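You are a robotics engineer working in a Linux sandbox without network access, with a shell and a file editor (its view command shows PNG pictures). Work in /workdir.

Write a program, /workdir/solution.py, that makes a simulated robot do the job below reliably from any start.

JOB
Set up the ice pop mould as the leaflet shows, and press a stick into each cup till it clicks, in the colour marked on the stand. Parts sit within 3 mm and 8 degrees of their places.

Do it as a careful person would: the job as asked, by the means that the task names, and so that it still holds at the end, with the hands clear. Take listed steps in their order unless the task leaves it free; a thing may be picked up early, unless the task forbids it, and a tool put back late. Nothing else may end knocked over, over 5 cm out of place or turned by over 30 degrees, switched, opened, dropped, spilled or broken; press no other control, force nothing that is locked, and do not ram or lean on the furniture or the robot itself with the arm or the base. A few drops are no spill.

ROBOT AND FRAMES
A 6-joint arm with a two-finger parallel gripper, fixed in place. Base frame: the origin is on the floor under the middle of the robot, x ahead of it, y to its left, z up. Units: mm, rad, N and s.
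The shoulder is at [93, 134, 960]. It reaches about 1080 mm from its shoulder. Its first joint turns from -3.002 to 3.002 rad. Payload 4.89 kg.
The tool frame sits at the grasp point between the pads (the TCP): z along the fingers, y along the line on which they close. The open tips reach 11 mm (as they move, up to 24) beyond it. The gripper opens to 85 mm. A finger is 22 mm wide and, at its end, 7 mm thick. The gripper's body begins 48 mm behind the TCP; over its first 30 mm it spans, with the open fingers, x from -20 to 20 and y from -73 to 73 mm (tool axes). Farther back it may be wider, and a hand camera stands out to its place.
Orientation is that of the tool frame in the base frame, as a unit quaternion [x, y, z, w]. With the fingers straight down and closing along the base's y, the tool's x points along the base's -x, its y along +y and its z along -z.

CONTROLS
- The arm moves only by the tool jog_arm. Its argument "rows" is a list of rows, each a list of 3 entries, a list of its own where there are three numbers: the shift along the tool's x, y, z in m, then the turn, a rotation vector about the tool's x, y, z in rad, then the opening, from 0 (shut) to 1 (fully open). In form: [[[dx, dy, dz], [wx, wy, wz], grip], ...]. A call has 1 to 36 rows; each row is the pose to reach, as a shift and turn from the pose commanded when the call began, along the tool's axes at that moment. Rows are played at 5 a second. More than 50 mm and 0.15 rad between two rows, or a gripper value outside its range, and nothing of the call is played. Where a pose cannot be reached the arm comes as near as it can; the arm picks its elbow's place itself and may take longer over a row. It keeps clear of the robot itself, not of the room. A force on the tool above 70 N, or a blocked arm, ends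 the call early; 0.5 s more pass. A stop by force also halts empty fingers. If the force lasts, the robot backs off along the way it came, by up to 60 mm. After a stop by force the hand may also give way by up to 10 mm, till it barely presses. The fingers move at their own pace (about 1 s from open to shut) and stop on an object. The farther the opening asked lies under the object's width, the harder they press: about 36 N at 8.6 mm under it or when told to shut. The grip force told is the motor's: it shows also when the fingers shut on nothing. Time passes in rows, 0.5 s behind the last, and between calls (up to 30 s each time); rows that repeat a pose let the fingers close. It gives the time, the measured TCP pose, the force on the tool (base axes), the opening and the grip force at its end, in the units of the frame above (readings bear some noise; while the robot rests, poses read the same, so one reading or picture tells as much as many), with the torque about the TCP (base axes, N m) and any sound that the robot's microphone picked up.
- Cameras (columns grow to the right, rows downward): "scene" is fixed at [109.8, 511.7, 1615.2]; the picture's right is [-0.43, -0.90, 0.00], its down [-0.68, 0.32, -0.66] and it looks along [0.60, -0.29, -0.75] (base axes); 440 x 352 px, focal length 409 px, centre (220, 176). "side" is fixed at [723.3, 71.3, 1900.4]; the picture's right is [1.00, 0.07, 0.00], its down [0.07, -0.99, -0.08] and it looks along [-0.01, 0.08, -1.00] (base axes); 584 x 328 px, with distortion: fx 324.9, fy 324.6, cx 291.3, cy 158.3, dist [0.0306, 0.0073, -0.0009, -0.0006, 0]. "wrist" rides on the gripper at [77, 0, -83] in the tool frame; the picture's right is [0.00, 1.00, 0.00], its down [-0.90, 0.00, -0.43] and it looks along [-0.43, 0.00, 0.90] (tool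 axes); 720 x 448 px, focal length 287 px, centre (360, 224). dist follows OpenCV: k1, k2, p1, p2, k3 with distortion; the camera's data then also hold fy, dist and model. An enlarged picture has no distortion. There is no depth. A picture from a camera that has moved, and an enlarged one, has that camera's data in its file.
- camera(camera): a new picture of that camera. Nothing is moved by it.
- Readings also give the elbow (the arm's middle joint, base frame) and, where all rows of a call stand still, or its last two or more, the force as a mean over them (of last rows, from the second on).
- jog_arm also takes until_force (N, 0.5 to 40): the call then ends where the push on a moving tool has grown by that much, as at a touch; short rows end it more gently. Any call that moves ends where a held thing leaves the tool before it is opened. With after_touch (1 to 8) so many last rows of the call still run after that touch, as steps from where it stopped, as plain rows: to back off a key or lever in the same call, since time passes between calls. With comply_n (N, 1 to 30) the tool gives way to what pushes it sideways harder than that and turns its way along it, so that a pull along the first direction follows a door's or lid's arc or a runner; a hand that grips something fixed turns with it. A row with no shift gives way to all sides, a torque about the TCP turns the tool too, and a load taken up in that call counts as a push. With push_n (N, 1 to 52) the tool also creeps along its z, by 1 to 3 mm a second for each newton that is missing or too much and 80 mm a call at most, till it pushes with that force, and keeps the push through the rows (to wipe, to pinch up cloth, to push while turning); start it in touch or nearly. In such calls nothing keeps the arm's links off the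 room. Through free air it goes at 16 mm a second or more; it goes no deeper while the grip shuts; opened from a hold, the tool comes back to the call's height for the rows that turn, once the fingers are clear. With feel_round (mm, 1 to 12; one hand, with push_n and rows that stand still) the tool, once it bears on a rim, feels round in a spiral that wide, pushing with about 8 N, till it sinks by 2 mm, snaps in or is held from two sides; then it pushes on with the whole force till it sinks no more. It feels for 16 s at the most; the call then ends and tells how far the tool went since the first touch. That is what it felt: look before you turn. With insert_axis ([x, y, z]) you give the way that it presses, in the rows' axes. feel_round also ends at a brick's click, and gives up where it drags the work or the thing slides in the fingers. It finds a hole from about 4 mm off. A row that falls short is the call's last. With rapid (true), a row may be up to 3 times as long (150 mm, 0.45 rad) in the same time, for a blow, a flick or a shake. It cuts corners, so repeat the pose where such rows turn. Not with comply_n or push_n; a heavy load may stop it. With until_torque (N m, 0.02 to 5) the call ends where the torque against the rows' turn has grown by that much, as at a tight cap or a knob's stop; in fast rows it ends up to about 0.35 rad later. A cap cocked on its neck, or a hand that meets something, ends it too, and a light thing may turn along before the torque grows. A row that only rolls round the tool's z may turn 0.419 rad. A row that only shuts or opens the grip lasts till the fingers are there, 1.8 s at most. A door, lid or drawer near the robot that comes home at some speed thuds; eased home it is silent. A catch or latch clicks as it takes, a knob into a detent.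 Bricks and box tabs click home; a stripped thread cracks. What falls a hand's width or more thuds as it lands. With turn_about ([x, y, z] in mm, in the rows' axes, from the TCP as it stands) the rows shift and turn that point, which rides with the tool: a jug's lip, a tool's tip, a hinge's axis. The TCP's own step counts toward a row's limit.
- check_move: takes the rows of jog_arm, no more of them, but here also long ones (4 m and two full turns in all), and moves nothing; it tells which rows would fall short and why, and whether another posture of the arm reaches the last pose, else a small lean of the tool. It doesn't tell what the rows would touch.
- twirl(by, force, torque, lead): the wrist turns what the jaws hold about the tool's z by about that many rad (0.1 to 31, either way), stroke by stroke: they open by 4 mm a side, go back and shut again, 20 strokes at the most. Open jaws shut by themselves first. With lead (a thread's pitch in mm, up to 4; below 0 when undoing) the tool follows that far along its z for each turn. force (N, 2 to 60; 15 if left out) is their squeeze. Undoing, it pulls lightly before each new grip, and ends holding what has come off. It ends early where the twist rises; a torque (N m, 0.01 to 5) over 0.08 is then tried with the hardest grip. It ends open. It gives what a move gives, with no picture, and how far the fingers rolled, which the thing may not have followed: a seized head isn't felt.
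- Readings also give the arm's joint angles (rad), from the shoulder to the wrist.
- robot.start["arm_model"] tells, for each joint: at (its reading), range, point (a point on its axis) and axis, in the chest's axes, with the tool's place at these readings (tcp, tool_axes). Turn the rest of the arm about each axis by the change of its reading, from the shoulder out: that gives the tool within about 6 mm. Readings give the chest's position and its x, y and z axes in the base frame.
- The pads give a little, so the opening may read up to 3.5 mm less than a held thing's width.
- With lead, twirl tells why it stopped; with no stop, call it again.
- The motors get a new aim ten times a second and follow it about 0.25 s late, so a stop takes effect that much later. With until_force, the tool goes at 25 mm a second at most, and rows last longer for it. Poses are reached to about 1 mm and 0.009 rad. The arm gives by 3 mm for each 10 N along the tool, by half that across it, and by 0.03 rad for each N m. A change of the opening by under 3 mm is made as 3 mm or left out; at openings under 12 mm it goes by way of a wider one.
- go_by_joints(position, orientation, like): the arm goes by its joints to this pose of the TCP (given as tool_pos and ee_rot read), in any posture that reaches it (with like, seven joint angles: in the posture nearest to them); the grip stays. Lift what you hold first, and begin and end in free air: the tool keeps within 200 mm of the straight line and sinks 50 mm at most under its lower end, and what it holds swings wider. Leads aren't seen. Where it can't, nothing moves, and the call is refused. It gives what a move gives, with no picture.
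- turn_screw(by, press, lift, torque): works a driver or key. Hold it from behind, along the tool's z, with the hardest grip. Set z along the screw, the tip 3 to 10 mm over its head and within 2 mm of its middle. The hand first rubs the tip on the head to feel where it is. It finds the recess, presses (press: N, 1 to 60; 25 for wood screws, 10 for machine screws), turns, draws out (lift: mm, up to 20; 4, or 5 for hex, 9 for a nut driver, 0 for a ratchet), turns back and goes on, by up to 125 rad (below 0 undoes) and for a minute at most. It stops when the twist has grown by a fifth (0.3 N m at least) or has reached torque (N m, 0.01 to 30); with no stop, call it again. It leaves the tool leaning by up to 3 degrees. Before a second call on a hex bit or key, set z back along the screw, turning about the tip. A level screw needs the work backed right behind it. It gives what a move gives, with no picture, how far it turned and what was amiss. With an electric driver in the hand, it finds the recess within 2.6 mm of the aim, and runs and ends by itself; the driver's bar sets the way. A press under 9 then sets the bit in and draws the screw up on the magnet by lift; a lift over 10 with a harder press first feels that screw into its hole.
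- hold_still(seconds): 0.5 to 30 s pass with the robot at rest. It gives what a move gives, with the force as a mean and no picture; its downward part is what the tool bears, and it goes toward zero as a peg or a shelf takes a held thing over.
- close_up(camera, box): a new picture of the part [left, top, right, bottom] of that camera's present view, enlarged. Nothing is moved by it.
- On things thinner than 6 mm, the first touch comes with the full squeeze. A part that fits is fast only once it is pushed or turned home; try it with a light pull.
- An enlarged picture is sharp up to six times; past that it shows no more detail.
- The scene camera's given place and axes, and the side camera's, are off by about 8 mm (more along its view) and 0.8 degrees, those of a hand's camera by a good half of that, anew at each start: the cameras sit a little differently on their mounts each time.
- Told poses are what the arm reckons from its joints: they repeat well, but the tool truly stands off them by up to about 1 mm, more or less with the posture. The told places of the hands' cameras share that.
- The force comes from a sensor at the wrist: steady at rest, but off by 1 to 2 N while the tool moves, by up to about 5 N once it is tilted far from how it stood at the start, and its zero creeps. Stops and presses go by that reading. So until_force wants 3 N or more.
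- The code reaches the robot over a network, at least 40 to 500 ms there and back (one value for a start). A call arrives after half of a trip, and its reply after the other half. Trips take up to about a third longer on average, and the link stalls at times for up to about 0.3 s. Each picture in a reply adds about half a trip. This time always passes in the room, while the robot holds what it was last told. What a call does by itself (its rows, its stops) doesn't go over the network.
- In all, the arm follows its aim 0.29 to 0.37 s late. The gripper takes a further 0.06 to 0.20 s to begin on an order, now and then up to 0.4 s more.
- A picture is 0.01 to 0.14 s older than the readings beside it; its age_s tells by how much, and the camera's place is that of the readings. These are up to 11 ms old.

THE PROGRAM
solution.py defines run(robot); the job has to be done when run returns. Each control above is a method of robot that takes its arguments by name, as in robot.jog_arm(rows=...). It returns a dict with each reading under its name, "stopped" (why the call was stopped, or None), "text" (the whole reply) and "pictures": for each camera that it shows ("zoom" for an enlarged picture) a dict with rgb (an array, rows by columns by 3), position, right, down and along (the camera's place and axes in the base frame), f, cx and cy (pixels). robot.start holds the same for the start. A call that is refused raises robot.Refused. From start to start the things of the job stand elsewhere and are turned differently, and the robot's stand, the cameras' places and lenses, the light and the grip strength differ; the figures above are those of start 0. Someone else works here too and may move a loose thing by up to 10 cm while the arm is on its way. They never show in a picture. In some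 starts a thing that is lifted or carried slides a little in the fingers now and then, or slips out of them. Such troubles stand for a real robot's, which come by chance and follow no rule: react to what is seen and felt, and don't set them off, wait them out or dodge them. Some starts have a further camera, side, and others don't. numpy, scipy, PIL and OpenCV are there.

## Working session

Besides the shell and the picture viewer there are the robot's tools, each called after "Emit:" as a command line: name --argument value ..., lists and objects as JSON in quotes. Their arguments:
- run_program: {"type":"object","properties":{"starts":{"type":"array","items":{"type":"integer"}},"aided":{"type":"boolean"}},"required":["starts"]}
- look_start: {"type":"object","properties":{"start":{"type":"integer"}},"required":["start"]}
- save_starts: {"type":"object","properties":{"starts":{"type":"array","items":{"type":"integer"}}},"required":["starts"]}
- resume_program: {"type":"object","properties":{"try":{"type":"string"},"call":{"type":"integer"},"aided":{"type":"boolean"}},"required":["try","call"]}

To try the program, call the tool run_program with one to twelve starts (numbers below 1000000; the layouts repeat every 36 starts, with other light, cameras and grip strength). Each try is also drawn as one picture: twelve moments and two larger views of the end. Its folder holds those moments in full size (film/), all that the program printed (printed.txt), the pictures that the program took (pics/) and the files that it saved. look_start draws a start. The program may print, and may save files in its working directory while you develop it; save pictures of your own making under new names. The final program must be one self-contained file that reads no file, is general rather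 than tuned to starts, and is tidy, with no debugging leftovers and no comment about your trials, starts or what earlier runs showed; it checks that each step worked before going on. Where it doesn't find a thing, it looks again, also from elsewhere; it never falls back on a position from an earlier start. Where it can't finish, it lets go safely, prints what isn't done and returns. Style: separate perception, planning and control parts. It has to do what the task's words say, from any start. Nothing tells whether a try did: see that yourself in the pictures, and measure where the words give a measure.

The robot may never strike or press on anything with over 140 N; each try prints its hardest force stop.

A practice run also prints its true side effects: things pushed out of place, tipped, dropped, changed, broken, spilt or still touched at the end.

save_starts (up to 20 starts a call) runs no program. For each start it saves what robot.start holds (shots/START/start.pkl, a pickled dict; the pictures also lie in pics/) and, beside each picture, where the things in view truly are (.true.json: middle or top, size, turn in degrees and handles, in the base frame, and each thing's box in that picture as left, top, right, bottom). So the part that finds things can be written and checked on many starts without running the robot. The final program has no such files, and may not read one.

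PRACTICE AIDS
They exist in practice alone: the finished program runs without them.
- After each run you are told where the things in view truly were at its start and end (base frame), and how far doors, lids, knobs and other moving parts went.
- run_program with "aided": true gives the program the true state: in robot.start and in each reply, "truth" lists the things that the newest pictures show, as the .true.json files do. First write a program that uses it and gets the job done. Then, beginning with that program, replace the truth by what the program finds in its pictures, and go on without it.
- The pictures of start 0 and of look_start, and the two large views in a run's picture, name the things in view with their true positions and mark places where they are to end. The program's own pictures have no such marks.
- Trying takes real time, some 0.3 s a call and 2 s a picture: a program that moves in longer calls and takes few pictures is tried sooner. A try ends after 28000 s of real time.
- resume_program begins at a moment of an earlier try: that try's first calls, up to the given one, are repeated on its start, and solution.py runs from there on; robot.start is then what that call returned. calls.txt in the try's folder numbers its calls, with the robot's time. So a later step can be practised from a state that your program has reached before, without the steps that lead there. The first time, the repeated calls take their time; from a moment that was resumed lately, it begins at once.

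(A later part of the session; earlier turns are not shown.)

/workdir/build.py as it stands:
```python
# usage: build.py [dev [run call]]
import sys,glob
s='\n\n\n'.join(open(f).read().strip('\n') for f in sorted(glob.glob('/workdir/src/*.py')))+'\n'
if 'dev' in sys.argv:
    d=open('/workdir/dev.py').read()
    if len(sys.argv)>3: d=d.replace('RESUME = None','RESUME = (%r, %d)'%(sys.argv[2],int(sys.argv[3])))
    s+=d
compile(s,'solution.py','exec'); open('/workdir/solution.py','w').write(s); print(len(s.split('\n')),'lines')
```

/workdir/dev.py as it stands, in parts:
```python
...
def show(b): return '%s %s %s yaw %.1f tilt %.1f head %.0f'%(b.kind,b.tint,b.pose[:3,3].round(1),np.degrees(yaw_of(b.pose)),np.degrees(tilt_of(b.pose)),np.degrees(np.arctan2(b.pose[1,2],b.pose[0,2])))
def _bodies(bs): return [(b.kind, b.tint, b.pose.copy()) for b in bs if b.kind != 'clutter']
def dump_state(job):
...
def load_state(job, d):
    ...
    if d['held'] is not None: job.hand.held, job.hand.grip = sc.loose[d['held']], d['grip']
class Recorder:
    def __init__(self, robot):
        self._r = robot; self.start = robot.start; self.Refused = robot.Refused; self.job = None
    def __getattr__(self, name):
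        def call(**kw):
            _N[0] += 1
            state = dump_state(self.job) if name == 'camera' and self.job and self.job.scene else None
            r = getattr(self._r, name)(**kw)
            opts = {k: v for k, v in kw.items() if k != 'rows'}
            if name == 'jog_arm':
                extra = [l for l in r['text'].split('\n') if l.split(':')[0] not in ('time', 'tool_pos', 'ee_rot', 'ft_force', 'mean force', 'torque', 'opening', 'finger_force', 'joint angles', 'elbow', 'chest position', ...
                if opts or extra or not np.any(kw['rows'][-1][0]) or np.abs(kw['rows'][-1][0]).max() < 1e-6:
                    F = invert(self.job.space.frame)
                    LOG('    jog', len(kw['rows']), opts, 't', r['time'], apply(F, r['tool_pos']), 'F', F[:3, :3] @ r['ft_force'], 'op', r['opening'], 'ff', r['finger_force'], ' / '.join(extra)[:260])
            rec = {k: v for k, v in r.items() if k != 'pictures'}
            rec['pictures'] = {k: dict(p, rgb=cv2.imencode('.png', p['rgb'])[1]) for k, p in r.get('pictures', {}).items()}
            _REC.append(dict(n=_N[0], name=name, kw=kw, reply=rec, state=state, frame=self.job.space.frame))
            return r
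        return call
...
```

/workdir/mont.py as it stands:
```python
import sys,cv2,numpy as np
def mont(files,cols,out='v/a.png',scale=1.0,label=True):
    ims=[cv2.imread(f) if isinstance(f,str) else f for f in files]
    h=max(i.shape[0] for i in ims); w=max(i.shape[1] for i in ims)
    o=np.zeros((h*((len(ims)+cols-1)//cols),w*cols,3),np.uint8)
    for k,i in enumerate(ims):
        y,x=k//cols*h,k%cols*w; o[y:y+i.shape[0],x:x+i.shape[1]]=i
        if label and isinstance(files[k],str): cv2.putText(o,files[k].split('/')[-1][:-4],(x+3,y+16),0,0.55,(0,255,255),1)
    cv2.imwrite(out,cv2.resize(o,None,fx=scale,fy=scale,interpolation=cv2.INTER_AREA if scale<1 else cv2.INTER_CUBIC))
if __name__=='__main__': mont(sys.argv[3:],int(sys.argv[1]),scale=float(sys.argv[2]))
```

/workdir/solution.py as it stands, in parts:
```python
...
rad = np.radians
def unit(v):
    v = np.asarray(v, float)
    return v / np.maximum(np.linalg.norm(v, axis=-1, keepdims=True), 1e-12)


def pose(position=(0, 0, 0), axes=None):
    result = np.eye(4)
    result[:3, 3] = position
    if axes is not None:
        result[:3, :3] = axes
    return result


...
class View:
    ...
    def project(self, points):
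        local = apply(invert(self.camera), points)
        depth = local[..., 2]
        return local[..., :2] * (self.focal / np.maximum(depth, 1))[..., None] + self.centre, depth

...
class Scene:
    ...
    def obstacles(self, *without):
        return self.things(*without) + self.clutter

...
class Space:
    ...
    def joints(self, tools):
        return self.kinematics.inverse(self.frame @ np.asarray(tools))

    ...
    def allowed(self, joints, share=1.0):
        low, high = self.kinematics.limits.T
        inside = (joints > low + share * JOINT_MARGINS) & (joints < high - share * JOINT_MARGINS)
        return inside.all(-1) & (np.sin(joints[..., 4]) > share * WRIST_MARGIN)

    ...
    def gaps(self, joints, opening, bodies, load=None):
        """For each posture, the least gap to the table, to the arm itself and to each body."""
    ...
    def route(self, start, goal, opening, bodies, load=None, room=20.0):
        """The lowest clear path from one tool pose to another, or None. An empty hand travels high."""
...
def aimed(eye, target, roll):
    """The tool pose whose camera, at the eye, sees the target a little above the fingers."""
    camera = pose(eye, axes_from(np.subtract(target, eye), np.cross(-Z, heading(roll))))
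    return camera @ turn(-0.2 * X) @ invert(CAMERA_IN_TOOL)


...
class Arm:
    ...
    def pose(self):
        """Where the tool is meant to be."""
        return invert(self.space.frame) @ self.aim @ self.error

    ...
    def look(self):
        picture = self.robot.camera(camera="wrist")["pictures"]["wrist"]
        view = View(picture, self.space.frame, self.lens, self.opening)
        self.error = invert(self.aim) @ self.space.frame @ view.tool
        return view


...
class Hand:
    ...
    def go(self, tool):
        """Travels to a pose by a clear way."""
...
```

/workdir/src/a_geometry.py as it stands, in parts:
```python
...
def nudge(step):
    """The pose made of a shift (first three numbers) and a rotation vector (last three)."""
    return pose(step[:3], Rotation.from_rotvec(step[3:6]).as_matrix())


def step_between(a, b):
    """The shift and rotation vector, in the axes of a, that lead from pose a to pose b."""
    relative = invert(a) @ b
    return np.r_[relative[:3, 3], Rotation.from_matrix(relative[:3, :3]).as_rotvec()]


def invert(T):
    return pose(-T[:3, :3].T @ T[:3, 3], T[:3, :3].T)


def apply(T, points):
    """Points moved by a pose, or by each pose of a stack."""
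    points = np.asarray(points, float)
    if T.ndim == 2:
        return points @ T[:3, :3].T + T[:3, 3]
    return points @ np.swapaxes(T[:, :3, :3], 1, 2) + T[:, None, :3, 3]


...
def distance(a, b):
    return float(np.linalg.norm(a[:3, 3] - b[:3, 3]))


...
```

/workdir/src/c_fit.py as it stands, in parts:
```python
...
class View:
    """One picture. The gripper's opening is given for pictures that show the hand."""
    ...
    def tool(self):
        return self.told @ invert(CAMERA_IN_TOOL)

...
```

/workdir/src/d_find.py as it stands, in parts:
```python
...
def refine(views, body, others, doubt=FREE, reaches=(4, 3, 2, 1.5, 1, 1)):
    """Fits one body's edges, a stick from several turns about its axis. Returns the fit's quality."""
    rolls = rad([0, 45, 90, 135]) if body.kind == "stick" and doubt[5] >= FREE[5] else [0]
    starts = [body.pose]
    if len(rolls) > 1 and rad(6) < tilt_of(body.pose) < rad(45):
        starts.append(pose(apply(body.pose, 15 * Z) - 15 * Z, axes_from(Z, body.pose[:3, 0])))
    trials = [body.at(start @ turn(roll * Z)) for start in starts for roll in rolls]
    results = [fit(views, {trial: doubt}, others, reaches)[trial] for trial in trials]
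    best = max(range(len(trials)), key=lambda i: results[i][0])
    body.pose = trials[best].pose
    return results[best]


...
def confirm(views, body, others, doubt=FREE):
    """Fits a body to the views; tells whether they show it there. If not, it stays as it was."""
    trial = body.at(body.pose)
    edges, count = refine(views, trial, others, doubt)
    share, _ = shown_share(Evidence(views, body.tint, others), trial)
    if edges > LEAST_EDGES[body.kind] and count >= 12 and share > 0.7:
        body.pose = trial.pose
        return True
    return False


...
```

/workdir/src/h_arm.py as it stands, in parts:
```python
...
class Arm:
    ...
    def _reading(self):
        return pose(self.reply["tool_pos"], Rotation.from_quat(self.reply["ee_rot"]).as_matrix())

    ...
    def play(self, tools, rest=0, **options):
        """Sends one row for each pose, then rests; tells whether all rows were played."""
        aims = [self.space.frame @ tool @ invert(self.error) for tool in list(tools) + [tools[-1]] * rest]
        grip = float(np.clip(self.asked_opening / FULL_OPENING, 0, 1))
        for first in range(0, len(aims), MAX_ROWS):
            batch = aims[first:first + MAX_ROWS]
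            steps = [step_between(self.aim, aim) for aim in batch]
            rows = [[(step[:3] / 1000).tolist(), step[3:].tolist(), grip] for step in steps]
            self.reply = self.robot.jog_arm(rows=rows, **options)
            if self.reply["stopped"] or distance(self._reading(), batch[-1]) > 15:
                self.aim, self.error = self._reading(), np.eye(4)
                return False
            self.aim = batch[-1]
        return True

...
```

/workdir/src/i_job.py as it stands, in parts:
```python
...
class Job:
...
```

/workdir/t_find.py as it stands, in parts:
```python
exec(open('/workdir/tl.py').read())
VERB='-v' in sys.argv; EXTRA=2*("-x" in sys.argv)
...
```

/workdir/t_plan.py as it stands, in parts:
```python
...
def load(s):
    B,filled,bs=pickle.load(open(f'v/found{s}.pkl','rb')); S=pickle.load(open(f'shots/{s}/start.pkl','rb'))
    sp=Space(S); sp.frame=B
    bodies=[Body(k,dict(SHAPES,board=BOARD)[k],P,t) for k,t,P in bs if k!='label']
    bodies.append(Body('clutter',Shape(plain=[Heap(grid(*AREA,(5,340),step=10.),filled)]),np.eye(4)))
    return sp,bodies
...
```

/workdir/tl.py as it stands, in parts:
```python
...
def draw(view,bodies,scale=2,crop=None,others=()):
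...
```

```bash
cd /workdir && cut -c1-220 runs/010_start0/dev.log | head -120
```

```text
[0] reframe [743.1 224.7 741.2   0.    0.  -45. ]
[4] reframe [ 3.   5.3 -5.2  0.   0.   0.4]
[19] reframe [-10.    0.5   3.7   0.    0.   -0.5]
[19]    mould True [0. 0. 9.] yaw 0.05
[19] SURVEY 7 views; marks [None, 'yellow', 'green'] seated 0 loose 14 board [ 0. -0.] yaw -0.0
[19]       rail blue [-225.7  101.4   26.3] yaw 0.0 tilt 0.1 head 75
[19]       rail blue [225.1 101.6  26.1] yaw 0.0 tilt 0.1 head 97
[19]       stick red [394.3 -58.9  18.9] yaw 157.2 tilt 110.4 head 68
[19]       stick red [367.4  -3.6  19.4] yaw -114.5 tilt 84.9 head -176
[19]       stick yellow [175.2  25.4  77. ] yaw 178.5 tilt 0.9 head -101
[19]       stick yellow [ 186.1 -128.1   20.3] yaw -57.1 tilt 107.2 head -56
[19]       stick green [229.9  -9.3  71.6] yaw -165.7 tilt 0.4 head -27
[19]       stick green [306.5  -6.9  74.6] yaw 96.7 tilt 6.9 head -85
[19]       cup white [ -53.1 -108.     0.5] yaw -29.9 tilt 0.2 head 127
[19]       cup white [-160.3 -123.1    0.4] yaw 78.1 tilt 0.2 head 125
[19]       cup white [-248.4   -4.8    9.5] yaw -172.2 tilt 0.1 head 144
[19]       cup white [-325.2 -102.2    0.5] yaw 78.3 tilt 0.3 head 155
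[19]       cup white [-231.   -92.     0.4] yaw -105.2 tilt 0.4 head 168
[19]       cup white [-389.    86.3    0.7] yaw -69.8 tilt 0.2 head -22
[19] ADVANCE back rail t 42.8 cpu 13
[19]   MOVE rail blue [-225.7  101.4   26.3] yaw 0.0 tilt 0.1 head 75 ToSeat  cost 0.4+0.5 w 44 slant 0 twist 0 lean 0/0
[20]     jog 3 {} t 61.1 [ 11.6 -26.1 314.9] F [ 0.8 -0.8 -0.5] op 58.5 ff 0.1 
[22]    confirm True rail blue [-225.9  100.6   26.4] yaw 0.0 tilt 0.1 head -26 moved [-0.2 -0.8  0.1  0.1  0.1 -0. ] edges 0.98/254 share 1.00/1.00
[24]     jog 6 {'until_force': 5.0} t 68.5 [-225.4  100.5   40.4] F [0.1 0.1 0.9] op 58.5 ff 0.0 
[25]     jog 3 {} t 70.9 [-225.4  100.5   40.7] F [-0.2  0.1  1.1] op 44.0 ff 21.2 
[26]     jog 7 {'until_force': 10.0} t 73.7 [-225.6  100.5   80.8] F [-0.1 -0.4 -0.8] op 44.0 ff 21.4 
[27]    confirm True rail blue [-225.9  100.3   66.2] yaw -0.0 tilt 0.3 head 135 moved [ 0.1 -0.2 -0.7 -0.2 -0.6 -0. ] edges 0.95/174 share 1.00/0.82
[29]    confirm True rail blue [ -0.6  31.7 114.4] yaw -0.1 tilt 0.3 head 177 moved [-0.1  0.1 -0.   0.1 -0.1 -0. ] edges 0.93/174 share 1.00/0.82
[29]    mould True [-0.8 -1.4  9. ] yaw -0.22
[29]    hover: tool [ -0.5  30.8 102.6] lean 1 grip [ 0.  -0.1 14.7] slant 0.6 twist 0.1 off [ 0.  -1.   0.4  0.   0.3  0.1]
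[31]     jog 8 {'until_force': 5.0} t 81.4 [  0.   31.7 102.7] F [-1.3 -1.6  3.7] op 44.0 ff 21.0 
[32]     jog 3 {} t 83.6 [ -0.   31.8 102.7] F [-0.1 -0.6  1. ] op 55.1 ff 0.1 
[33]     jog 8 {'until_force': 10.0} t 86.8 [  0.5  31.8 150.7] F [ 0.4 -0.3  0.9] op 55.1 ff 0.0 
[34]    confirm True rail blue [-0.5 31.4 88.3] yaw -0.0 tilt 0.3 head 127 moved [ 0.2  0.7  0.4 -0.2 -0.2  0.2] edges 0.95/216 share 1.00/1.00
[35] ADVANCE front rail t 88.7 cpu 19
[35]   MOVE rail blue [225.1 101.6  26.1] yaw 0.0 tilt 0.1 head 97 ToSeat  cost 5.0+1.8 w 44 slant 21 twist 8 lean 22/21
[36]     jog 3 {} t 91.1 [  0.8  31.7 190. ] F [-0.1 -0.1 -0.6] op 58.1 ff 0.0 
[38]    confirm True rail blue [225.  101.5  26.5] yaw -0.0 tilt 0.3 head 88 moved [-0.1 -0.1  0.4 -0.2  0.  -0. ] edges 0.96/302 share 1.00/1.00
[40]     jog 6 {'until_force': 5.0} t 101.8 [220.  103.6  43.3] F [-0.1 -0.8  1.4] op 58.1 ff 0.2 
[41]     jog 3 {} t 103.7 [220.  103.8  43.6] F [-0.5 -0.1  1.1] op 45.1 ff 27.1 
[42]     jog 7 {'until_force': 10.0} t 106.5 [219.8 103.4  83.3] F [-0.4 -0.4  0. ] op 45.1 ff 27.0 
[43]    confirm True rail blue [225.  101.   66.3] yaw -0.7 tilt 0.6 head 88 moved [-0.1  0.1 -0.2 -0.1 -0.3 -0.6] edges 0.96/182 share 1.00/0.77
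[45]    confirm True rail blue [ -1.  -33.5 114.6] yaw -179.9 tilt 0.6 head 87 moved [-0.1  0.3  0.1  0.6  0.1 -0.1] edges 0.95/182 share 1.00/0.77
[45]    mould True [-0.1 -0.4  9.1] yaw -0.08
[45]    hover: tool [  5.8 -34.6 105.2] lean 21 grip [-0.1 -0.3 18.2] slant 21.5 twist 8.0 off [-0.9  0.9  0.3 -0.6 -0.1 -0.1]
[47]     jog 8 {'until_force': 5.0} t 118.5 [  5.5 -34.4 105.7] F [ 0.2  0.9 -0.7] op 45.1 ff 27.2 stopped in row 8: the force on the tool changed by as much as was asked; the commanded pose now lies on the row's line, a
[48]     jog 3 {} t 120.1 [  5.5 -34.4 105.7] F [ 0.3  0.  -0.5] op 55.9 ff 0.1 
[49]     jog 8 {'until_force': 10.0} t 123.3 [ 22.4 -41.6 152.4] F [-0.1  0.5 -1. ] op 55.9 ff 0.1 
[50]    confirm True rail blue [ -0.5 -32.3  88.7] yaw -0.3 tilt 0.3 head -109 moved [-0.2  0.1  0.6  0.3 -0.1 -0.2] edges 0.95/281 share 1.00/1.00
[51] ADVANCE back left cup t 124.9 cpu 21
[51]   MOVE cup white [ -53.1 -108.     0.5] yaw -29.9 tilt 0.2 head 127 ToSeat  cost 0.4+2.0 w 39 slant 0 twist 75 lean 0/0
[52]     jog 3 {} t 129.3 [ 22.1 -42.  190.2] F [ 0.4 -0.8 -0.2] op 52.9 ff 0.0 
[54]    confirm True cup white [ -53.1 -108.2    1. ] yaw -30.1 tilt 0.2 head -120 moved [ 0.1 -0.2  0.5  0.3  0.2 -0.2] edges 0.93/150 share 0.94/1.00
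[56]     jog 6 {'until_force': 5.0} t 136.9 [ -52.7 -109.    94.9] F [-0.4 -0.4  0.5] op 52.9 ff 0.1 
[57]     jog 3 {} t 138.7 [ -52.7 -109.    95.1] F [-0.5 -0.1  0.8] op 38.9 ff 20.9 
[58]     jog 7 {'until_force': 10.0} t 141.5 [ -53.  -109.4  134.6] F [-0.2 -0.9  0.5] op 38.9 ff 20.5 
[59]    confirm True cup white [ -53.1 -108.5   40.2] yaw -27.4 tilt 0.2 head -112 moved [ 0.2  0.2 -0.3 -0.1 -0.2  2.8] edges 0.94/138 share 0.94/0.97
[61]    confirm True cup white [-56.3  32.  108.7] yaw -42.6 tilt 0.4 head 1 moved [ 0.  -0.1 -0.1 -0.1 -0.   2.6] edges 0.91/139 share 0.88/0.94
[61]    mould True [-0.2 -0.6  9.6] yaw -0.16
[61]    hover: tool [-56.4  31.3 121.2] lean 0 grip [-0.6 -0.1 94.7] slant 0.1 twist 80.4 off [ 0.6  0.3  0.1  0.4 -0.2  2.6]
[63]     jog 19 {'until_force': 5.0} t 151.5 [-56.1  31.4 119. ] F [-0.4 -0.7  0.5] op 38.9 ff 20.8 
[64]     jog 3 {} t 153.2 [-56.2  31.4 119.1] F [-0.4 -0.4  0.4] op 50.0 ff 0.1 
[65]     jog 8 {'until_force': 10.0} t 156.4 [-56.2  31.3 169.3] F [ 0.  -0.6 -0.1] op 50.0 ff 0.0 
[66]    confirm True cup white [-55.8  31.8  23.7] yaw 1.4 tilt 0.2 head -139 moved [ 0.3  0.2  0.2  0.2 -0.1  1.6] edges 0.97/113 share 1.00/0.50
[67] ADVANCE back middle cup t 158.1 cpu 25
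[67]   MOVE cup white [-248.4   -4.8    9.5] yaw -172.2 tilt 0.1 head 144 ToSeat  cost 0.4+2.0 w 39 slant 0 twist 60 lean 0/0
[68]     jog 3 {} t 162.5 [-56.1  31.1 189.9] F [ 0.  -0.6 -0.4] op 54.0 ff 0.1 
[70]    confirm True cup white [-248.2   -5.2    9.7] yaw -172.2 tilt 0.2 head -46 moved [-0.2  0.4  0.2 -0.3 -0.2  0. ] edges 0.92/150 share 0.90/1.00
[72]     jog 6 {'until_force': 5.0} t 169.9 [-247.6   -4.7  104.2] F [ 0.4 -1.1  0.8] op 54.0 ff 0.2 
[73]     jog 3 {} t 171.8 [-247.6   -4.6  104.4] F [ 0.5 -0.9  1. ] op 38.9 ff 21.0 
[74]     jog 7 {'until_force': 10.0} t 174.6 [-246.9   -5.3  144.1] F [-0.1 -0.  -0.1] op 38.9 ff 21.1 
[75]    confirm True cup white [-247.2   -6.1   49.6] yaw -170.6 tilt 0.1 head -4 moved [-0.6  1.3 -0.4  0.2  0.   1.4] edges 0.91/138 share 0.97/1.00
[77]    confirm True cup white [ -0.4  31.5 108.4] yaw -163.8 tilt 0.2 head 18 moved [-0.1  0.2  0.1  0.1  0.   1.5] edges 0.92/138 share 0.95/1.00
[77]    mould True [ 0.5 -0.4  9.1] yaw -0.25
[77]    hover: tool [ -0.3  32.4 121. ] lean 0 grip [ 1.1  0.2 94.8] slant 0.2 twist 62.9 off [ 0.4 -0.6  0.3  0.2  0.1  1.4]
[79]     jog 19 {'until_force': 5.0} t 185.0 [  0.1  32.5 120.2] F [ 0.5  0.2 -0.4] op 38.9 ff 21.2 
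[80]     jog 3 {} t 186.7 [  0.1  32.5 120.2] F [0.4 0.5 0.1] op 49.6 ff 0.1 
[81]     jog 8 {'until_force': 10.0} t 189.9 [  0.1  32.3 169.6] F [ 0.6 -0.4 -0.3] op 49.6 ff 0.0 
[82]    confirm True cup white [ 0.3 31.6 24.1] yaw 0.8 tilt 0.2 head 68 moved [-0.3  0.   0.9 -0.2  0.1  1.1] edges 0.97/109 share 1.00/0.50
[83] ADVANCE back right cup t 191.6 cpu 28
[83]   MOVE cup white [-231.   -92.     0.4] yaw -105.2 tilt 0.4 head 168 ToSeat  cost 0.4+2.1 w 39 slant 0 twist 90 lean 0/0
[84]     jog 3 {} t 196.2 [  0.   32.1 189.8] F [ 0.1 -1.1 -0.5] op 53.6 ff 0.0 
[86]    confirm True cup white [-230.9  -91.9    0.7] yaw -104.9 tilt 0.2 head -29 moved [-0.1  0.1  0.3 -0.6  0.   0.3] edges 0.94/150 share 0.91/1.00
[88]     jog 6 {'until_force': 5.0} t 203.1 [-229.9  -92.6   94.7] F [0.4 0.1 0.8] op 53.6 ff 0.1 
[89]     jog 3 {} t 205.0 [-229.9  -92.6   94.9] F [ 0.6 -0.3  0.7] op 38.9 ff 20.9 
[90]     jog 7 {'until_force': 10.0} t 207.8 [-230.   -92.5  134.7] F [ 0.   0.  -0.7] op 38.9 ff 20.8 
[91]    confirm True cup white [-230.9  -91.9   40.2] yaw -102.4 tilt 0.2 head -78 moved [-0.3 -0.6 -0.  -0.2  0.3  2.5] edges 0.90/138 share 0.97/0.94
[93]    confirm True cup white [ 56.7  30.6 108.5] yaw -103.7 tilt 0.2 head 51 moved [ 0.   0.2  0.1  0.1 -0.   1.7] edges 0.87/139 share 0.95/0.97
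[93]    mould True [ 0.1 -0.3  9. ] yaw -0.25
[93]    hover: tool [ 56.5  31.5 120.3] lean 1 grip [-1.3 -0.4 94.4] slant 0.8 twist 85.8 off [-0.7 -0.4  0.6  0.2  0.   1.6]
[95]     jog 19 {'until_force': 5.0} t 218.6 [ 57.   31.5 118.1] F [ 0.  -0.6  0.8] op 38.9 ff 21.0 
[96]     jog 3 {} t 220.3 [ 57.   31.5 118.1] F [-0.1 -0.6  1. ] op 50.0 ff 0.1 
[97]     jog 8 {'until_force': 10.0} t 223.5 [ 56.3  31.5 168.1] F [ 0.1 -0.4  0.3] op 50.0 ff 0.0 
[98]    confirm True cup white [56.1 31.5 23.8] yaw -0.0 tilt 0.1 head 33 moved [-0.2  0.1  0.9 -0.   0.   0.2] edges 0.98/109 share 1.00/0.50
[99] ADVANCE front left cup t 225.2 cpu 32
[99]   MOVE cup white [-325.2 -102.2    0.5] yaw 78.3 tilt 0.3 head 155 ToSeat  cost 0.4+2.0 w 39 slant 0 twist 60 lean 0/0
[100]     jog 3 {} t 230.1 [ 56.4  31.7 189.8] F [-0.2 -0.5 -0.5] op 54.0 ff 0.1 
[102]    confirm True cup white [-325.3 -102.3    0.5] yaw 77.9 tilt 0.2 head -174 moved [-0.2  0.1  0.   0.2 -0.1 -0.4] edges 0.91/150 share 0.90/1.00
[104]     jog 6 {'until_force': 5.0} t 239.6 [-326.  -102.3   95.3] F [-0.2 -0.2  0.3] op 54.0 ff 0.1 
[105]     jog 3 {} t 241.5 [-326.  -102.3   95.3] F [-0.1 -0.2  0.4] op 37.7 ff 20.9 
[106]     jog 7 {'until_force': 10.0} t 244.3 [-325.8 -102.5  135.7] F [ 0.1 -0.6 -0.7] op 37.7 ff 20.7 
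[107]    confirm True cup white [-325.4 -102.5   40.7] yaw 79.5 tilt 0.2 head 141 moved [-0.  -0.9 -0.4 -0.2  0.2  1.8] edges 0.78/139 share 0.83/0.94
[109]    confirm True cup white [-56.5 -32.1 108.5] yaw 60.3 tilt 0.6 head 11 moved [-0.2  0.5  0.4  0.2  0.1  0.9] edges 0.89/139 share 0.87/0.94
[109]    mould True [-0.1  0.1  9.6] yaw -0.12
[109]    hover: tool [-56.7 -31.7 121.3] lean 0 grip [-0.1 -0.1 94.7] slant 0.2 twist 62.7 off [ 0.7  0.2 -0.  -0.1 -0.6  0.4]
[111]     jog 19 {'until_force': 5.0} t 254.9 [-56.9 -31.8 119.2] F [0.6 0.1 0.1] op 37.7 ff 21.4 
[112]     jog 3 {} t 256.5 [-57.  -31.9 119.2] F [1.  0.  0.3] op 48.8 ff 0.0 
[113]     jog 8 {'until_force': 10.0} t 259.6 [-56.9 -32.3 169.5] F [ 0.6 -1.2  0.2] op 48.8 ff 0.0 
[114]    confirm True cup white [-56.1 -32.3  23.8] yaw 0.7 tilt 0.1 head 166 moved [ 0.1 -0.5  0.3 -0.  -0.1  0.8] edges 0.92/109 share 0.88/0.50
[115] ADVANCE front middle cup t 261.3 cpu 37
[115]   MOVE cup white [-160.3 -123.1    0.4] yaw 78.1 tilt 0.2 head 125 ToSeat  cost 0.4+2.0 w 39 slant 0 twist 90 lean 0/0
[116]     jog 3 {} t 266.1 [-56.8 -32.3 189.8] F [ 0.1  0.5 -0.4] op 54.0 ff 0.0 
[118]    confirm True cup white [-160.3 -123.     0.5] yaw 78.7 tilt 0.1 head 133 moved [ 0.1  0.1  0.1  0.1 -0.1  0.6] edges 0.85/151 share 0.74/1.00
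[120]     jog 6 {'until_force': 5.0} t 272.4 [-160.1 -123.3   94.8] F [-0.4 -0.4  0.3] op 54.0 ff 0.1 
[121]     jog 3 {} t 274.3 [-160.1 -123.3   95. ] F [-0.5 -0.5  0.4] op 38.1 ff 20.5 
[122]     jog 7 {'until_force': 10.0} t 277.1 [-160.3 -123.3  134.5] F [ 0.1 -0.8 -0.5] op 38.1 ff 20.7 
[123]    confirm False cup white [-160.8 -123.8   40. ] yaw 78.4 tilt 0.1 head 118 moved [0. 0. 0. 0. 0. 0.] edges 0.75/137 share 0.67/0.94
[123]    confirm False cup white [-140.4 -132.6   47.3] yaw 102.7 tilt 56.8 head -123 moved [0. 0. 0. 0. 0. 0.] edges 0.07/165 share 0.94/0.97
[123] SETBACK the cup is not seen in the fingers
[123] Traceback (most recent call last):
```

View /workdir/runs/010_start0/film.png

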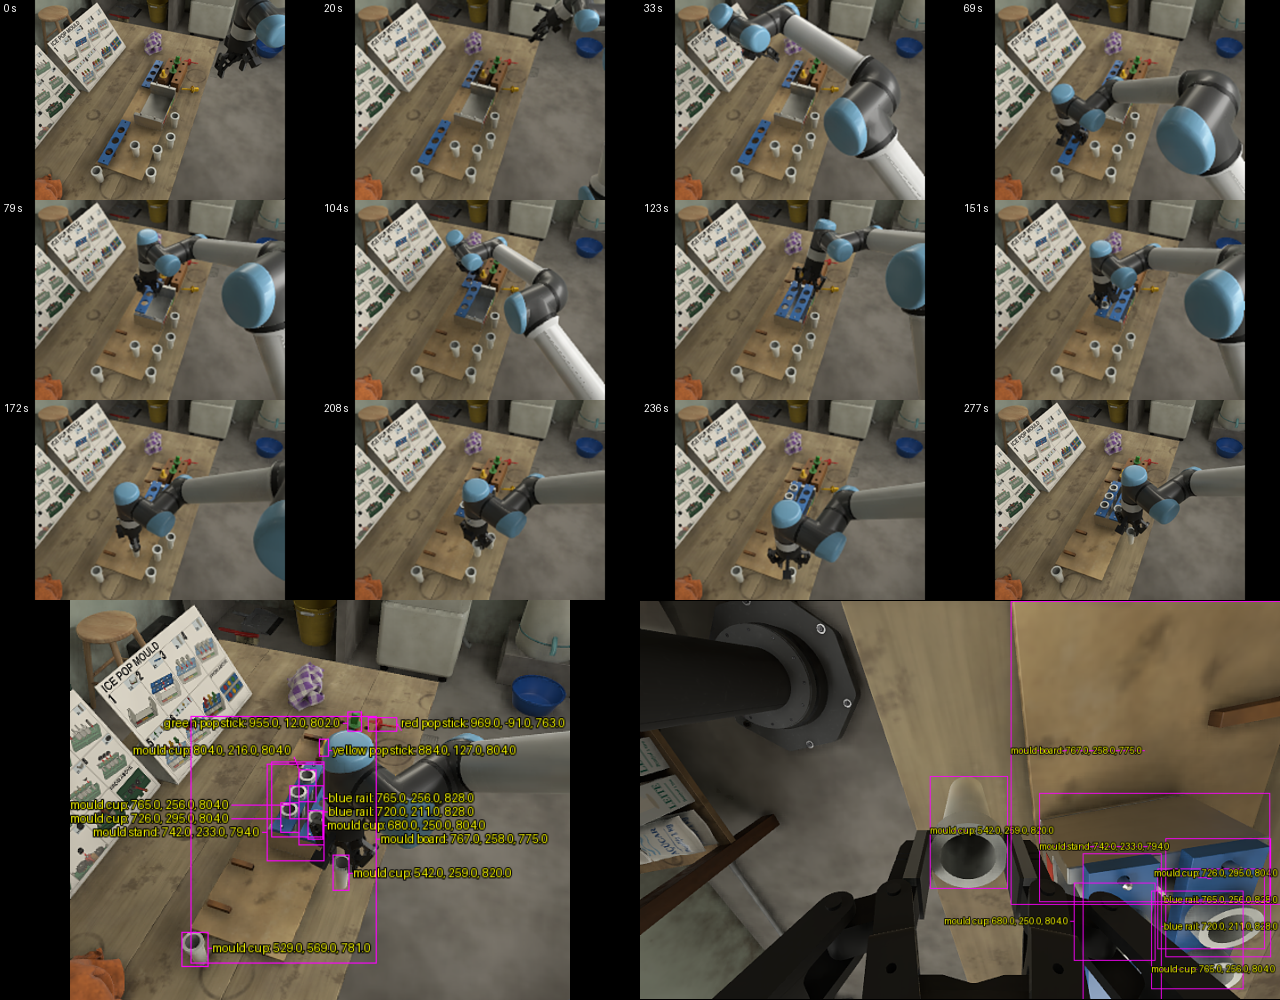

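```bash
cd /workdir && python3 - <<'E'
import pickle
R=pickle.load(open('runs/010_start0/rec.pkl','rb'))
r=[r for r in R['rec'] if r['n']==47][0]
print(r['reply']['text']); print(r['reply']['stopped']); print(r['kw']['rows']); print(sorted(R['states']))
E
ls -la runs/010_start0/rec.pkl; tail -3 runs/010_start0/calls.txt
```

```text
time: 118.5
tool_pos: [721.8, 205.4, 845.4]
ee_rot: [0.384, 0.905, 0.129, -0.129]
ft_force: [0.8, 0.5, -0.7]
torque: [0.0, 0.06, 0.11]
opening: 45.1
finger_force: 27.2
joint angles: [-0.014, 0.665, 0.0, 1.468, 1.983, 1.232, 0.764]
elbow: [321.9, 3.2, 1295.1]
joints allow a turn about the tool's z of: [2.269, -3.84]
chest position: [-0.0, -0.1, 960.0]
chest axes: [[1.0, 0.0, 0.0], [0.0, 1.0, 0.0], [0.0, 0.0, 1.0]]
stopped in row 8: the force on the tool changed by as much as was asked; the commanded pose now lies on the row's line, as far along as the tool got
stopped in row 8: the force on the tool changed by as much as was asked; the commanded pose now lies on the row's line, as far along as the tool got
[[[-0.000513931492970606, -0.00020600741668044974, 0.0014239172388440693], [-3.5916477295259625e-17, 2.0219150150746738e-17, 7.521355230537906e-18], 0.43529411764705883], [[-0.0015417944789117967, -0.0006180222500412355, 0.0042717517165322075], [-3.5916477295259625e-17, 2.0219150150746738e-17, 7.521355230537906e-18], 0.43529411764705883], [[-0.003083588957823558, -0.0012360445000823574, 0.008543503433064302], [-3.5916477295259625e-17, 2.0219150150746738e-17, 7.521355230537906e-18], 0.43529411764705883], [[-0.004625383436735277, -0.0018540667501234793, 0.012815255149596283], [-6.272862086082723e-17, -7.536425464882496e-18, 2.852985058552733e-18], 0.43529411764705883], [[-0.006167177915647038, -0.0024720890001644876, 0.017087006866128376], [-6.272862086082723e-17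, -7.536425464882496e-18, 2.852985058552733e-18], 0.43529411764705883], [[-0.007708972394558799, -0.0030901112502056093, 0.02135875858266047], [-4.979426510307424e-17, -7.536425464882496e-18, 7.521355230537906e-18], 0.43529411764705883], [[-0.008736835380499982, -0.0035021260835662814, 0.02420659306034861], [-4.979426510307424e-17, -7.536425464882496e-18, 7.521355230537906e-18], 0.43529411764705883], [[-0.009250766873470503, -0.0037081335002467314, 0.025630510299192565], [-4.979426510307424e-17, -7.536425464882496e-18, 7.521355230537906e-18], 0.43529411764705883]]
[19, 35, 51, 67, 83, 99, 115]
-rw-r--r-- 1 agent agent 20896104 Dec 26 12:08 runs/010_start0/rec.pkl
121 274.3 s jog_arm
122 277.1 s jog_arm
123 277.3 s camera
```

```bash
cd /workdir && python3 - <<'E'
p='src/h_arm.py'; s=open(p).read()
s=s.replace('''            if self.reply["stopped"] or distance(self._reading(), batch[-1]) > 15:
                self.aim, self.error = self._reading(), np.eye(4)
                return False
''','''            if self.reply["stopped"] and "until_force" in options:
                way, gone = step_between(self.aim, batch[-1]), step_between(self.aim, self._reading())
                self.aim = self.aim @ nudge(way * (gone[:3] @ way[:3]) / max(way[:3] @ way[:3], 1.0))
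                return False
            if self.reply["stopped"] or distance(self._reading(), batch[-1]) > 15:
                self.aim, self.error = self._reading(), np.eye(4)
                return False
''')
open(p,'w').write(s)
p='src/d_find.py'; s=open(p).read()
s=s.replace('count >= 12 and share > 0.7:','count >= 12 and share > 1.1 - edges:')
s=s.replace('''    starts = [body.pose]
''','''    starts = [body.pose]
    if body.kind == "cup":
        doubt = (*doubt[:5], 1e-4)
''')
open(p,'w').write(s)
E
python3 build.py dev 010_start0 115
```

```text
1842 lines
```

Emit:
resume_program --try "010_start0" --call 115 --aided true

```text
start 0: the program ran to its end; ended at 418 s after 72 calls; force stops 0; side effects: none; picture: runs/011_start0/film.png
truly, at the start (base frame, mm): blue rail middle [655.0, 464.0, 766.0], turned -45.0 degrees; blue rail middle [973.0, 146.0, 766.0], turned -45.0 degrees; mould cup middle [529.0, 569.0, 781.0], turned -155.0 degrees; mould cup middle [440.0, 391.0, 781.0], turned -31.0 degrees; mould cup middle [542.0, 260.0, 781.0], turned 57.0 degrees; mould cup middle [514.0, 332.0, 781.0], turned 67.0 degrees; mould cup middle [563.0, 405.0, 790.0], turned 180.0 degrees; mould cup middle [629.0, 195.0, 781.0], turned 18.0 degrees; red pop stick middle [1008.0, -37.0, 758.0], turned 29.0 degrees; yellow pop stick middle [785.0, 22.0, 763.0], turned -101.0 degrees; green pop stick middle [955.0, 13.0, 802.0], turned -128.0 degrees; red pop stick middle [969.0, -91.0, 763.0], turned -71.0 degrees; yellow pop stick middle [884.0, 127.0, 804.0], turned -45.0 degrees; green pop stick middle [898.0, 64.0, 799.0], turned 147.0 degrees; mould stand middle [742.0, 233.0, 794.0], turned -45.0 degrees; mould board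 middle [767.0, 258.0, 775.0], turned -45.0 degrees
truly, at the end (base frame, mm): blue rail middle [765.0, 256.0, 828.0], turned -45.0 degrees; blue rail middle [720.0, 211.0, 828.0], turned 135.0 degrees; mould cup middle [759.0, 171.0, 804.0], turned 147.0 degrees; mould cup middle [680.0, 250.0, 804.0], turned -50.0 degrees; mould cup middle [720.0, 211.0, 804.0], turned 67.0 degrees; mould cup middle [804.0, 216.0, 804.0], turned 63.0 degrees; mould cup middle [765.0, 256.0, 804.0], turned -176.0 degrees; mould cup middle [726.0, 295.0, 804.0], turned -2.0 degrees; red pop stick middle [1008.0, -37.0, 758.0], turned 29.0 degrees; yellow pop stick middle [785.0, 22.0, 763.0], turned -101.0 degrees; green pop stick middle [955.0, 12.0, 802.0], turned -128.0 degrees; red pop stick middle [576.0, 400.0, 772.0], turned 160.0 degrees; yellow pop stick middle [884.0, 127.0, 804.0], turned -45.0 degrees; green pop stick middle [898.0, 64.0, 799.0], turned 147.0 degrees; mould stand middle [742.0, 233.0, 794.0], turned -45.0 degrees; mould board middle [767.0, 258.0, 775.0], turned -45.0 degrees
, in g
    r = f(*a, **k)
  File "solution.py", line 1729, in advance
    self.hand.place(move.goal)
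    ~~~~~~~~~~~~~~~^^^^^^^^^^^
  File "solution.py", line 1693, in place
    raise Setback(f"the {part.kind} is not seen where it was put")
<run_path>.Setback: the stick is not seen where it was put
```

```bash
cd /workdir && cut -c1-220 runs/011_start0/dev.log | sed -n '33,200p' | grep -v "^ " ; ls runs/011_start0/pics | grep png | tail -8
```

```text
[162]       stick red [394.3 -59.   18.8] yaw 156.4 tilt 110.3 head 68
[162]       stick red [367.   -3.9  19.9] yaw -106.4 tilt 84.7 head -175
[162]       stick yellow [175.2  25.4  77.1] yaw -179.1 tilt 0.9 head -95
[162]       stick yellow [ 185.9 -128.1   20.4] yaw -42.4 tilt 107.0 head -56
[162]       stick green [230.   -9.2  71.6] yaw -163.9 tilt 1.1 head -85
[162]       stick green [306.4  -7.1  74.5] yaw 100.8 tilt 6.5 head -88
[162] ADVANCE back left stick t 362.3 cpu 14
[162]   MOVE stick red [394.3 -59.   18.8] yaw 156.4 tilt 110.3 head 68 ToParking  cost 2.6+0.8 w 8 slant 120 twist 84 lean 10/13
[163]     jog 3 {} t 373.0 [-16.8  -8.3 322.5] F [ 0.4 -0.3  0.5] op 21.5 ff 0.1 
[165]    confirm True stick red [393.4 -58.6  19.3] yaw 154.8 tilt 110.3 head 68 moved [ 1.   0.3 -0.2 -0.  -0.7  2.6] edges 0.63/138 share 1.00/0.90
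[167]     jog 6 {'until_force': 5.0} t 381.6 [383.7 -83.2  43.7] F [ 0.6 -1.5  0.4] op 21.5 ff 0.0 
[168]     jog 3 {} t 383.6 [383.7 -83.2  43.9] F [ 0.6 -1.6  0.5] op 10.4 ff 35.7 
[169]     jog 7 {'until_force': 10.0} t 386.3 [383.7 -83.3  84.1] F [ 0.5 -0.6 -0.6] op 10.4 ff 35.6 
[170]    confirm True stick red [386.5 -74.8  72.3] yaw 152.4 tilt 116.6 head 68 moved [  0.3   6.5 -20.9   6.2  -1.1   3.3] edges 0.81/64 share 1.00/0.29
[172]    confirm True stick red [-240.1    9.7   68.7] yaw 26.9 tilt 106.4 head -60 moved [-0.  -0.1  1.  -0.8  0.1  0.4] edges 0.92/64 share 0.69/0.29
[172]    hover: tool [-245.6   20.3   39.5] lean 19 grip [-7.6  0.1 14.1] slant 125.5 twist 78.5 off [ 0.1  0.4 -0.1  0.1  0.6 -0.3]
[174]     jog 11 {'until_force': 5.0} t 397.1 [-245.5   21.3   48.9] F [ 0.6 -0.8  1.7] op 10.4 ff 35.9 stopped in row 10: the force on the tool changed by as much as was asked; the commanded pose now lies on the row's l
[177]    confirm True stick red [-240.7   11.5   68.3] yaw 26.5 tilt 107.5 head -60 moved [-0.1 -0.4 -0.2  0.4 -0.1  0.6] edges 0.91/65 share 0.73/0.29
[177]    hover: tool [-245.5   20.2   39.7] lean 19 grip [-7.3  0.1 14.3] slant 126.0 twist 78.0 off [-1.4 -0.1  0.3  0.1 -0.5 -0.5]
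[179]     jog 11 {'until_force': 5.0} t 404.9 [-244.7   19.8   48.8] F [-0.7 -0.   1.4] op 10.4 ff 36.2 stopped in row 10: the force on the tool changed by as much as was asked; the commanded pose now lies on the row's l
[182]    confirm True stick red [-240.2   10.5   68.3] yaw 27.1 tilt 107.2 head -60 moved [ 0.  -0.1 -0.   0.1  0.  -0.2] edges 0.90/64 share 0.66/0.29
[182]    hover: tool [-245.5   20.1   39.8] lean 19 grip [-7.2  0.2 14.3] slant 126.1 twist 78.2 off [-0.5 -0.  -0.1 -0.4 -0.2  0.3]
[184]     jog 11 {'until_force': 5.0} t 412.7 [-244.    20.8   48.8] F [-0.8  0.1  1.7] op 10.4 ff 35.7 stopped in row 10: the force on the tool changed by as much as was asked; the commanded pose now lies on the row's l
[185]     jog 3 {} t 414.4 [-244.    20.8   48.8] F [-0.6  0.5  0.7] op 21.8 ff 0.0 
[186]     jog 8 {'until_force': 10.0} t 417.6 [-250.1   35.8   95.5] F [ 0.  -0.3  0.8] op 21.8 ff 0.1 
[187]    confirm False stick red [-238.4   10.1   37.4] yaw 27.0 tilt 107.0 head -60 moved [0. 0. 0. 0. 0. 0.] edges 0.40/128 share 0.82/0.90
[187] SETBACK the stick is not seen where it was put
[187] Traceback (most recent call last):
<run_path>.Setback: the stick is not seen where it was put

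[187] END cpu 18
193_wrist.png
195_wrist.png
199_wrist.png
204_wrist.png
207_wrist.png
212_wrist.png
217_wrist.png
223_wrist.png
```

```bash
cd /workdir && cat > rl.py <<'E'
# load recorded runs
exec(open('/workdir/tl.py').read())
_d=open('/workdir/dev.py').read(); exec(_d[_d.index('def _bodies'):_d.index('class Recorder')])
class FakeRobot:
    Refused=Exception
    def __init__(s,start): s.start=start
_R={}
def rec(run):
    run=glob.glob('/workdir/runs/%03d_*'%run)[0] if isinstance(run,int) else (run if '/' in run else '/workdir/runs/'+run)
    if run not in _R: _R[run]=pickle.load(open(run+'/rec.pkl','rb'))
    return _R[run]
def job_at(run,n):
    R=rec(run); job=Job(FakeRobot(R['start'])); e=[r for r in R['rec'] if r['n']==n]
    st=e[0]['state'] if e and e[0]['state'] else R['states'].get(n) or R['final']
    load_state(job,st); return job
def view_at(run,n,job=None):
    R=rec(run); job=job or job_at(run,n); e=[r for r in R['rec'] if r['n']==n][0]; prev=[r for r in R['rec'] if r['n']<n and 'opening' in r['reply']]
    p=dict(e['reply']['pictures']['wrist']); p['rgb']=cv2.imdecode(p['rgb'],1)
    v=View(p,job.space.frame,job.arm.lens,prev[-1]['reply']['opening'] if prev else 85); v.truth=e['reply'].get('truth'); return v
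def truth(v,job,name):
    F=invert(job.space.frame)
    return [(t['name'],apply(F,t['centre']).round(1),t['yaw'],t['tilt']) for t in v.truth or [] if name in t['name']]
def bright(im,g=0.7): return (255*(im/255.)**g).astype('u1')
E
cat > t1.py <<'E'
exec(open('/workdir/rl.py').read())
ims=[]
for n in (165,170,172,187):
    job=job_at(11,n); v=view_at(11,n,job); sc=job.scene
    p=job.hand.held or min([b for b in sc.loose if b.tint=='red'],key=lambda b:distance(b.pose,v.tool))
    if job.hand.held: p.pose=v.tool@job.hand.grip
    print(n,show(p),p.middle,truth(v,job,'red'))
    ims.append(bright(draw(v,[p],2,(apply(v.tool,(0,0,30)),160))))
mont(ims,2)
E
python3 t1.py
```

```text
165 stick red [394.3 -59.   18.8] yaw 156 tilt 110.3 head 68 [390.32 -69.    22.79] [('red pop stick', array([379.3,  -3.2,  18.3]), 29.0, 86), ('red pop stick', array([389.9, -68.9,  23.3]), -71.0, 110)]
170 stick red [392.6 -58.5  58.9] yaw 155 tilt 110.3 head 68 [388.51 -68.45  62.9 ] [('red pop stick', array([379.3,  -3.2,  18.3]), 29.0, 86), ('red pop stick', array([389.9, -68.9,  63.3]), -72.0, 110)]
172 stick red [-240.6   10.5   69.1] yaw 27 tilt 107.2 head -60 [-246.1    20.04   72.5 ] [('red pop stick', array([379.3,  -3.2,  18.3]), 29.0, 86), ('red pop stick', array([-236.6,    2.7,   62.3]), 163.0, 101)]
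187 stick red [-238.4   10.1   37.4] yaw 27 tilt 107.0 head -60 [-243.93   19.61   40.77] [('red pop stick', array([379.3,  -3.2,  18.3]), 29.0, 86), ('red pop stick', array([-235.2,   -0.1,   32.3]), 160.0, 110)]
```

View /workdir/v/a.png

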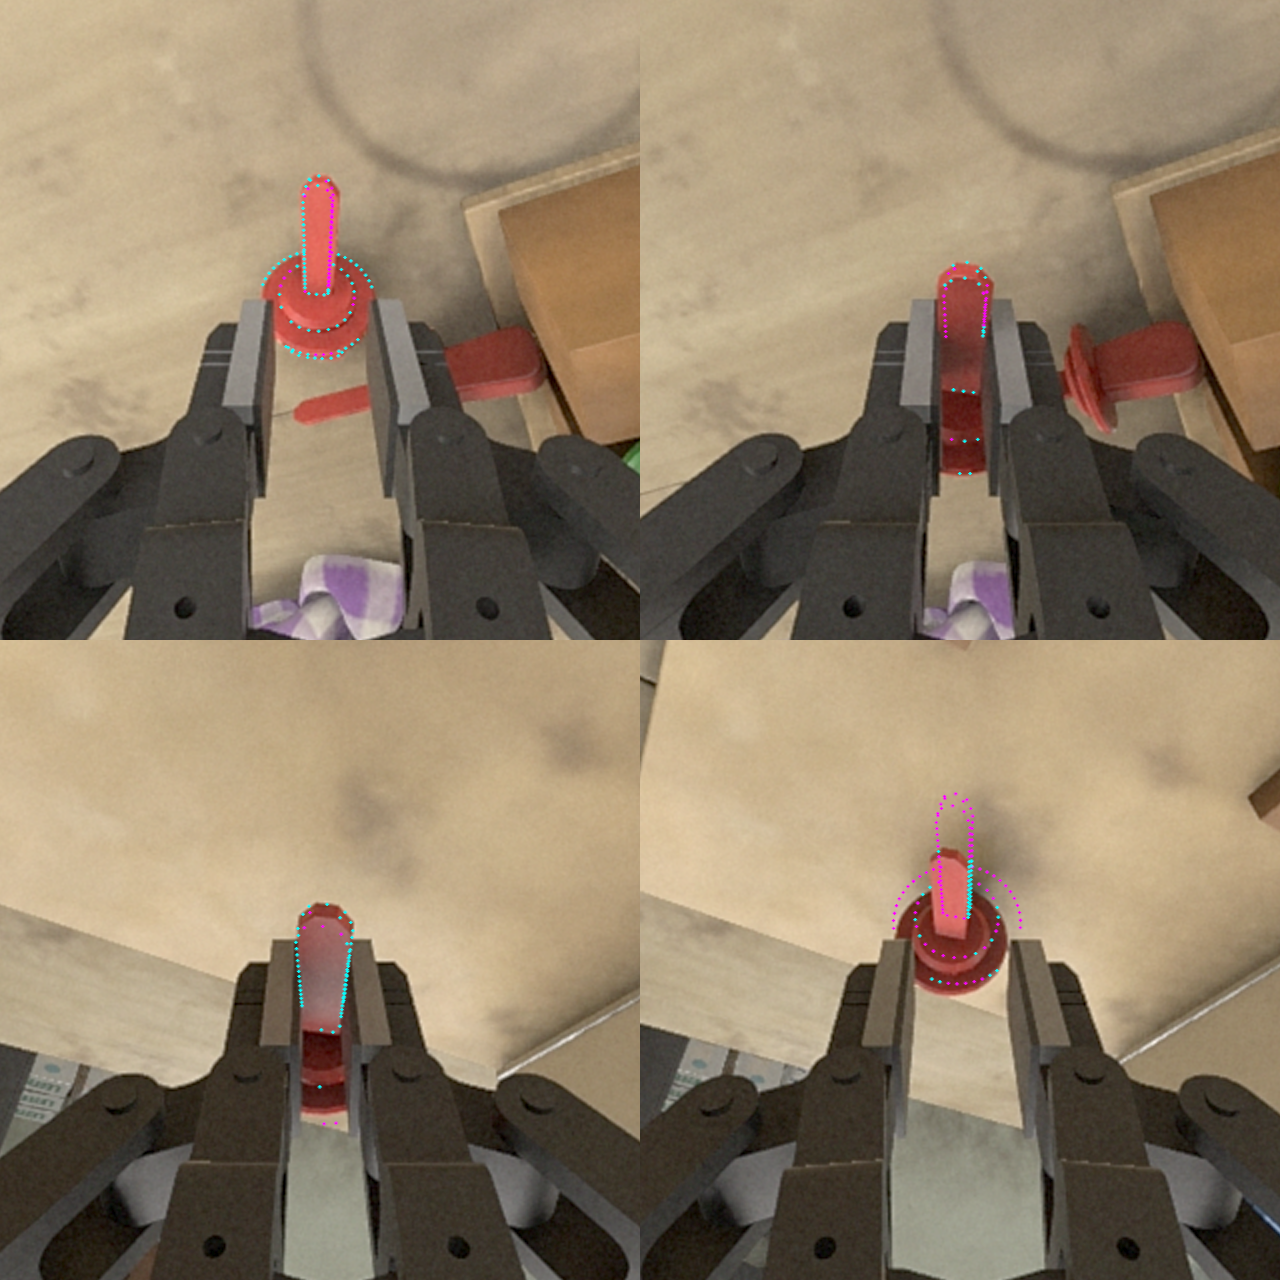

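```bash
cd /workdir && python3 build.py dev 010_start0 19 && cat >> solution.py <<'E'

def _explore(job):
    sc=job.scene; p=[b for b in sc.loose if b.tint=='yellow' and b.pose[2,3]<40][0]; c=p.middle; ax=unit(p.pose[:3,2]*(1,1,0)); side=np.cross(Z,ax)
    out=[]
    for d in (Z, Z+0.9*side, Z-0.9*side, Z-0.6*ax-0.6*side, Z+0.9*ax, 0.5*Z-side):
        for roll in range(0,360,30):
            T=aimed(c+unit(d)*215,c,rad(roll)); J=job.space.joints(T)
            if job.space.allowed(J,1.5)[0] and job.space.gaps(J,85,sc.obstacles()).min()>25 and job.space.route(job.arm.pose,T,85,sc.obstacles()) is not None: break
        else: print('skip',d); continue
        job.hand.go(T); v=job.arm.look(); px=v.project(c)[0]; w=170; h=w*448/720
        w,h=(w,h) if abs(unit(v.project(c+ax*30)[0]-px)[0])>0.8 else (w*1.45,h*1.45)
        z=job.arm.robot.close_up(camera='wrist',box=[int(px[0]-w/2),int(px[1]-h/2),int(px[0]+w/2),int(px[1]+h/2)])
Job.run=_explore
E
```

```text
1842 lines
```

Emit:
resume_program --try "010_start0" --call 19 --aided true

```text
start 0: the program ran to its end; ended at 66 s after 12 calls; force stops 0; side effects: none; picture: runs/012_start0/film.png
truly, at the start (base frame, mm): blue rail middle [655.0, 464.0, 766.0], turned -45.0 degrees; blue rail middle [973.0, 146.0, 766.0], turned -45.0 degrees; mould cup middle [529.0, 569.0, 781.0], turned -155.0 degrees; mould cup middle [440.0, 391.0, 781.0], turned -31.0 degrees; mould cup middle [542.0, 260.0, 781.0], turned 57.0 degrees; mould cup middle [514.0, 332.0, 781.0], turned 67.0 degrees; mould cup middle [563.0, 405.0, 790.0], turned 180.0 degrees; mould cup middle [629.0, 195.0, 781.0], turned 18.0 degrees; red pop stick middle [1008.0, -37.0, 758.0], turned 29.0 degrees; yellow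 pop stick middle [785.0, 22.0, 763.0], turned -101.0 degrees; green pop stick middle [955.0, 13.0, 802.0], turned -128.0 degrees; red pop stick middle [969.0, -91.0, 763.0], turned -71.0 degrees; yellow pop stick middle [884.0, 127.0, 804.0], turned -45.0 degrees; green pop stick middle [898.0, 64.0, 799.0], turned 147.0 degrees; mould stand middle [742.0, 233.0, 794.0], turned -45.0 degrees; mould board middle [767.0, 258.0, 775.0], turned -45.0 degrees
truly, at the end (base frame, mm): blue rail middle [655.0, 464.0, 766.0], turned -45.0 degrees; blue rail middle [973.0, 146.0, 766.0], turned -45.0 degrees; mould cup middle [529.0, 569.0, 781.0], turned -155.0 degrees; mould cup middle [440.0, 391.0, 781.0], turned -31.0 degrees; mould cup middle [542.0, 260.0, 781.0], turned 57.0 degrees; mould cup middle [514.0, 332.0, 781.0], turned 67.0 degrees; mould cup middle [563.0, 405.0, 790.0], turned 180.0 degrees; mould cup middle [629.0, 195.0, 781.0], turned 18.0 degrees; red pop stick middle [1008.0, -37.0, 758.0], turned 29.0 degrees; yellow pop stick middle [785.0, 22.0, 763.0], turned -101.0 degrees; green pop stick middle [955.0, 13.0, 802.0], turned -128.0 degrees; red pop stick middle [969.0, -91.0, 763.0], turned -71.0 degrees; yellow pop stick middle [884.0, 127.0, 804.0], turned -45.0 degrees; green pop stick middle [898.0, 64.0, 799.0], turned 147.0 degrees; mould board middle [767.0, 258.0, 775.0], turned -45.0 degrees; mould stand middle [742.0, 233.0, 794.0], turned -45.0 degrees
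skip [0.7 0.5 1. ]
skip [-0.8 -0.6  0.5]
```

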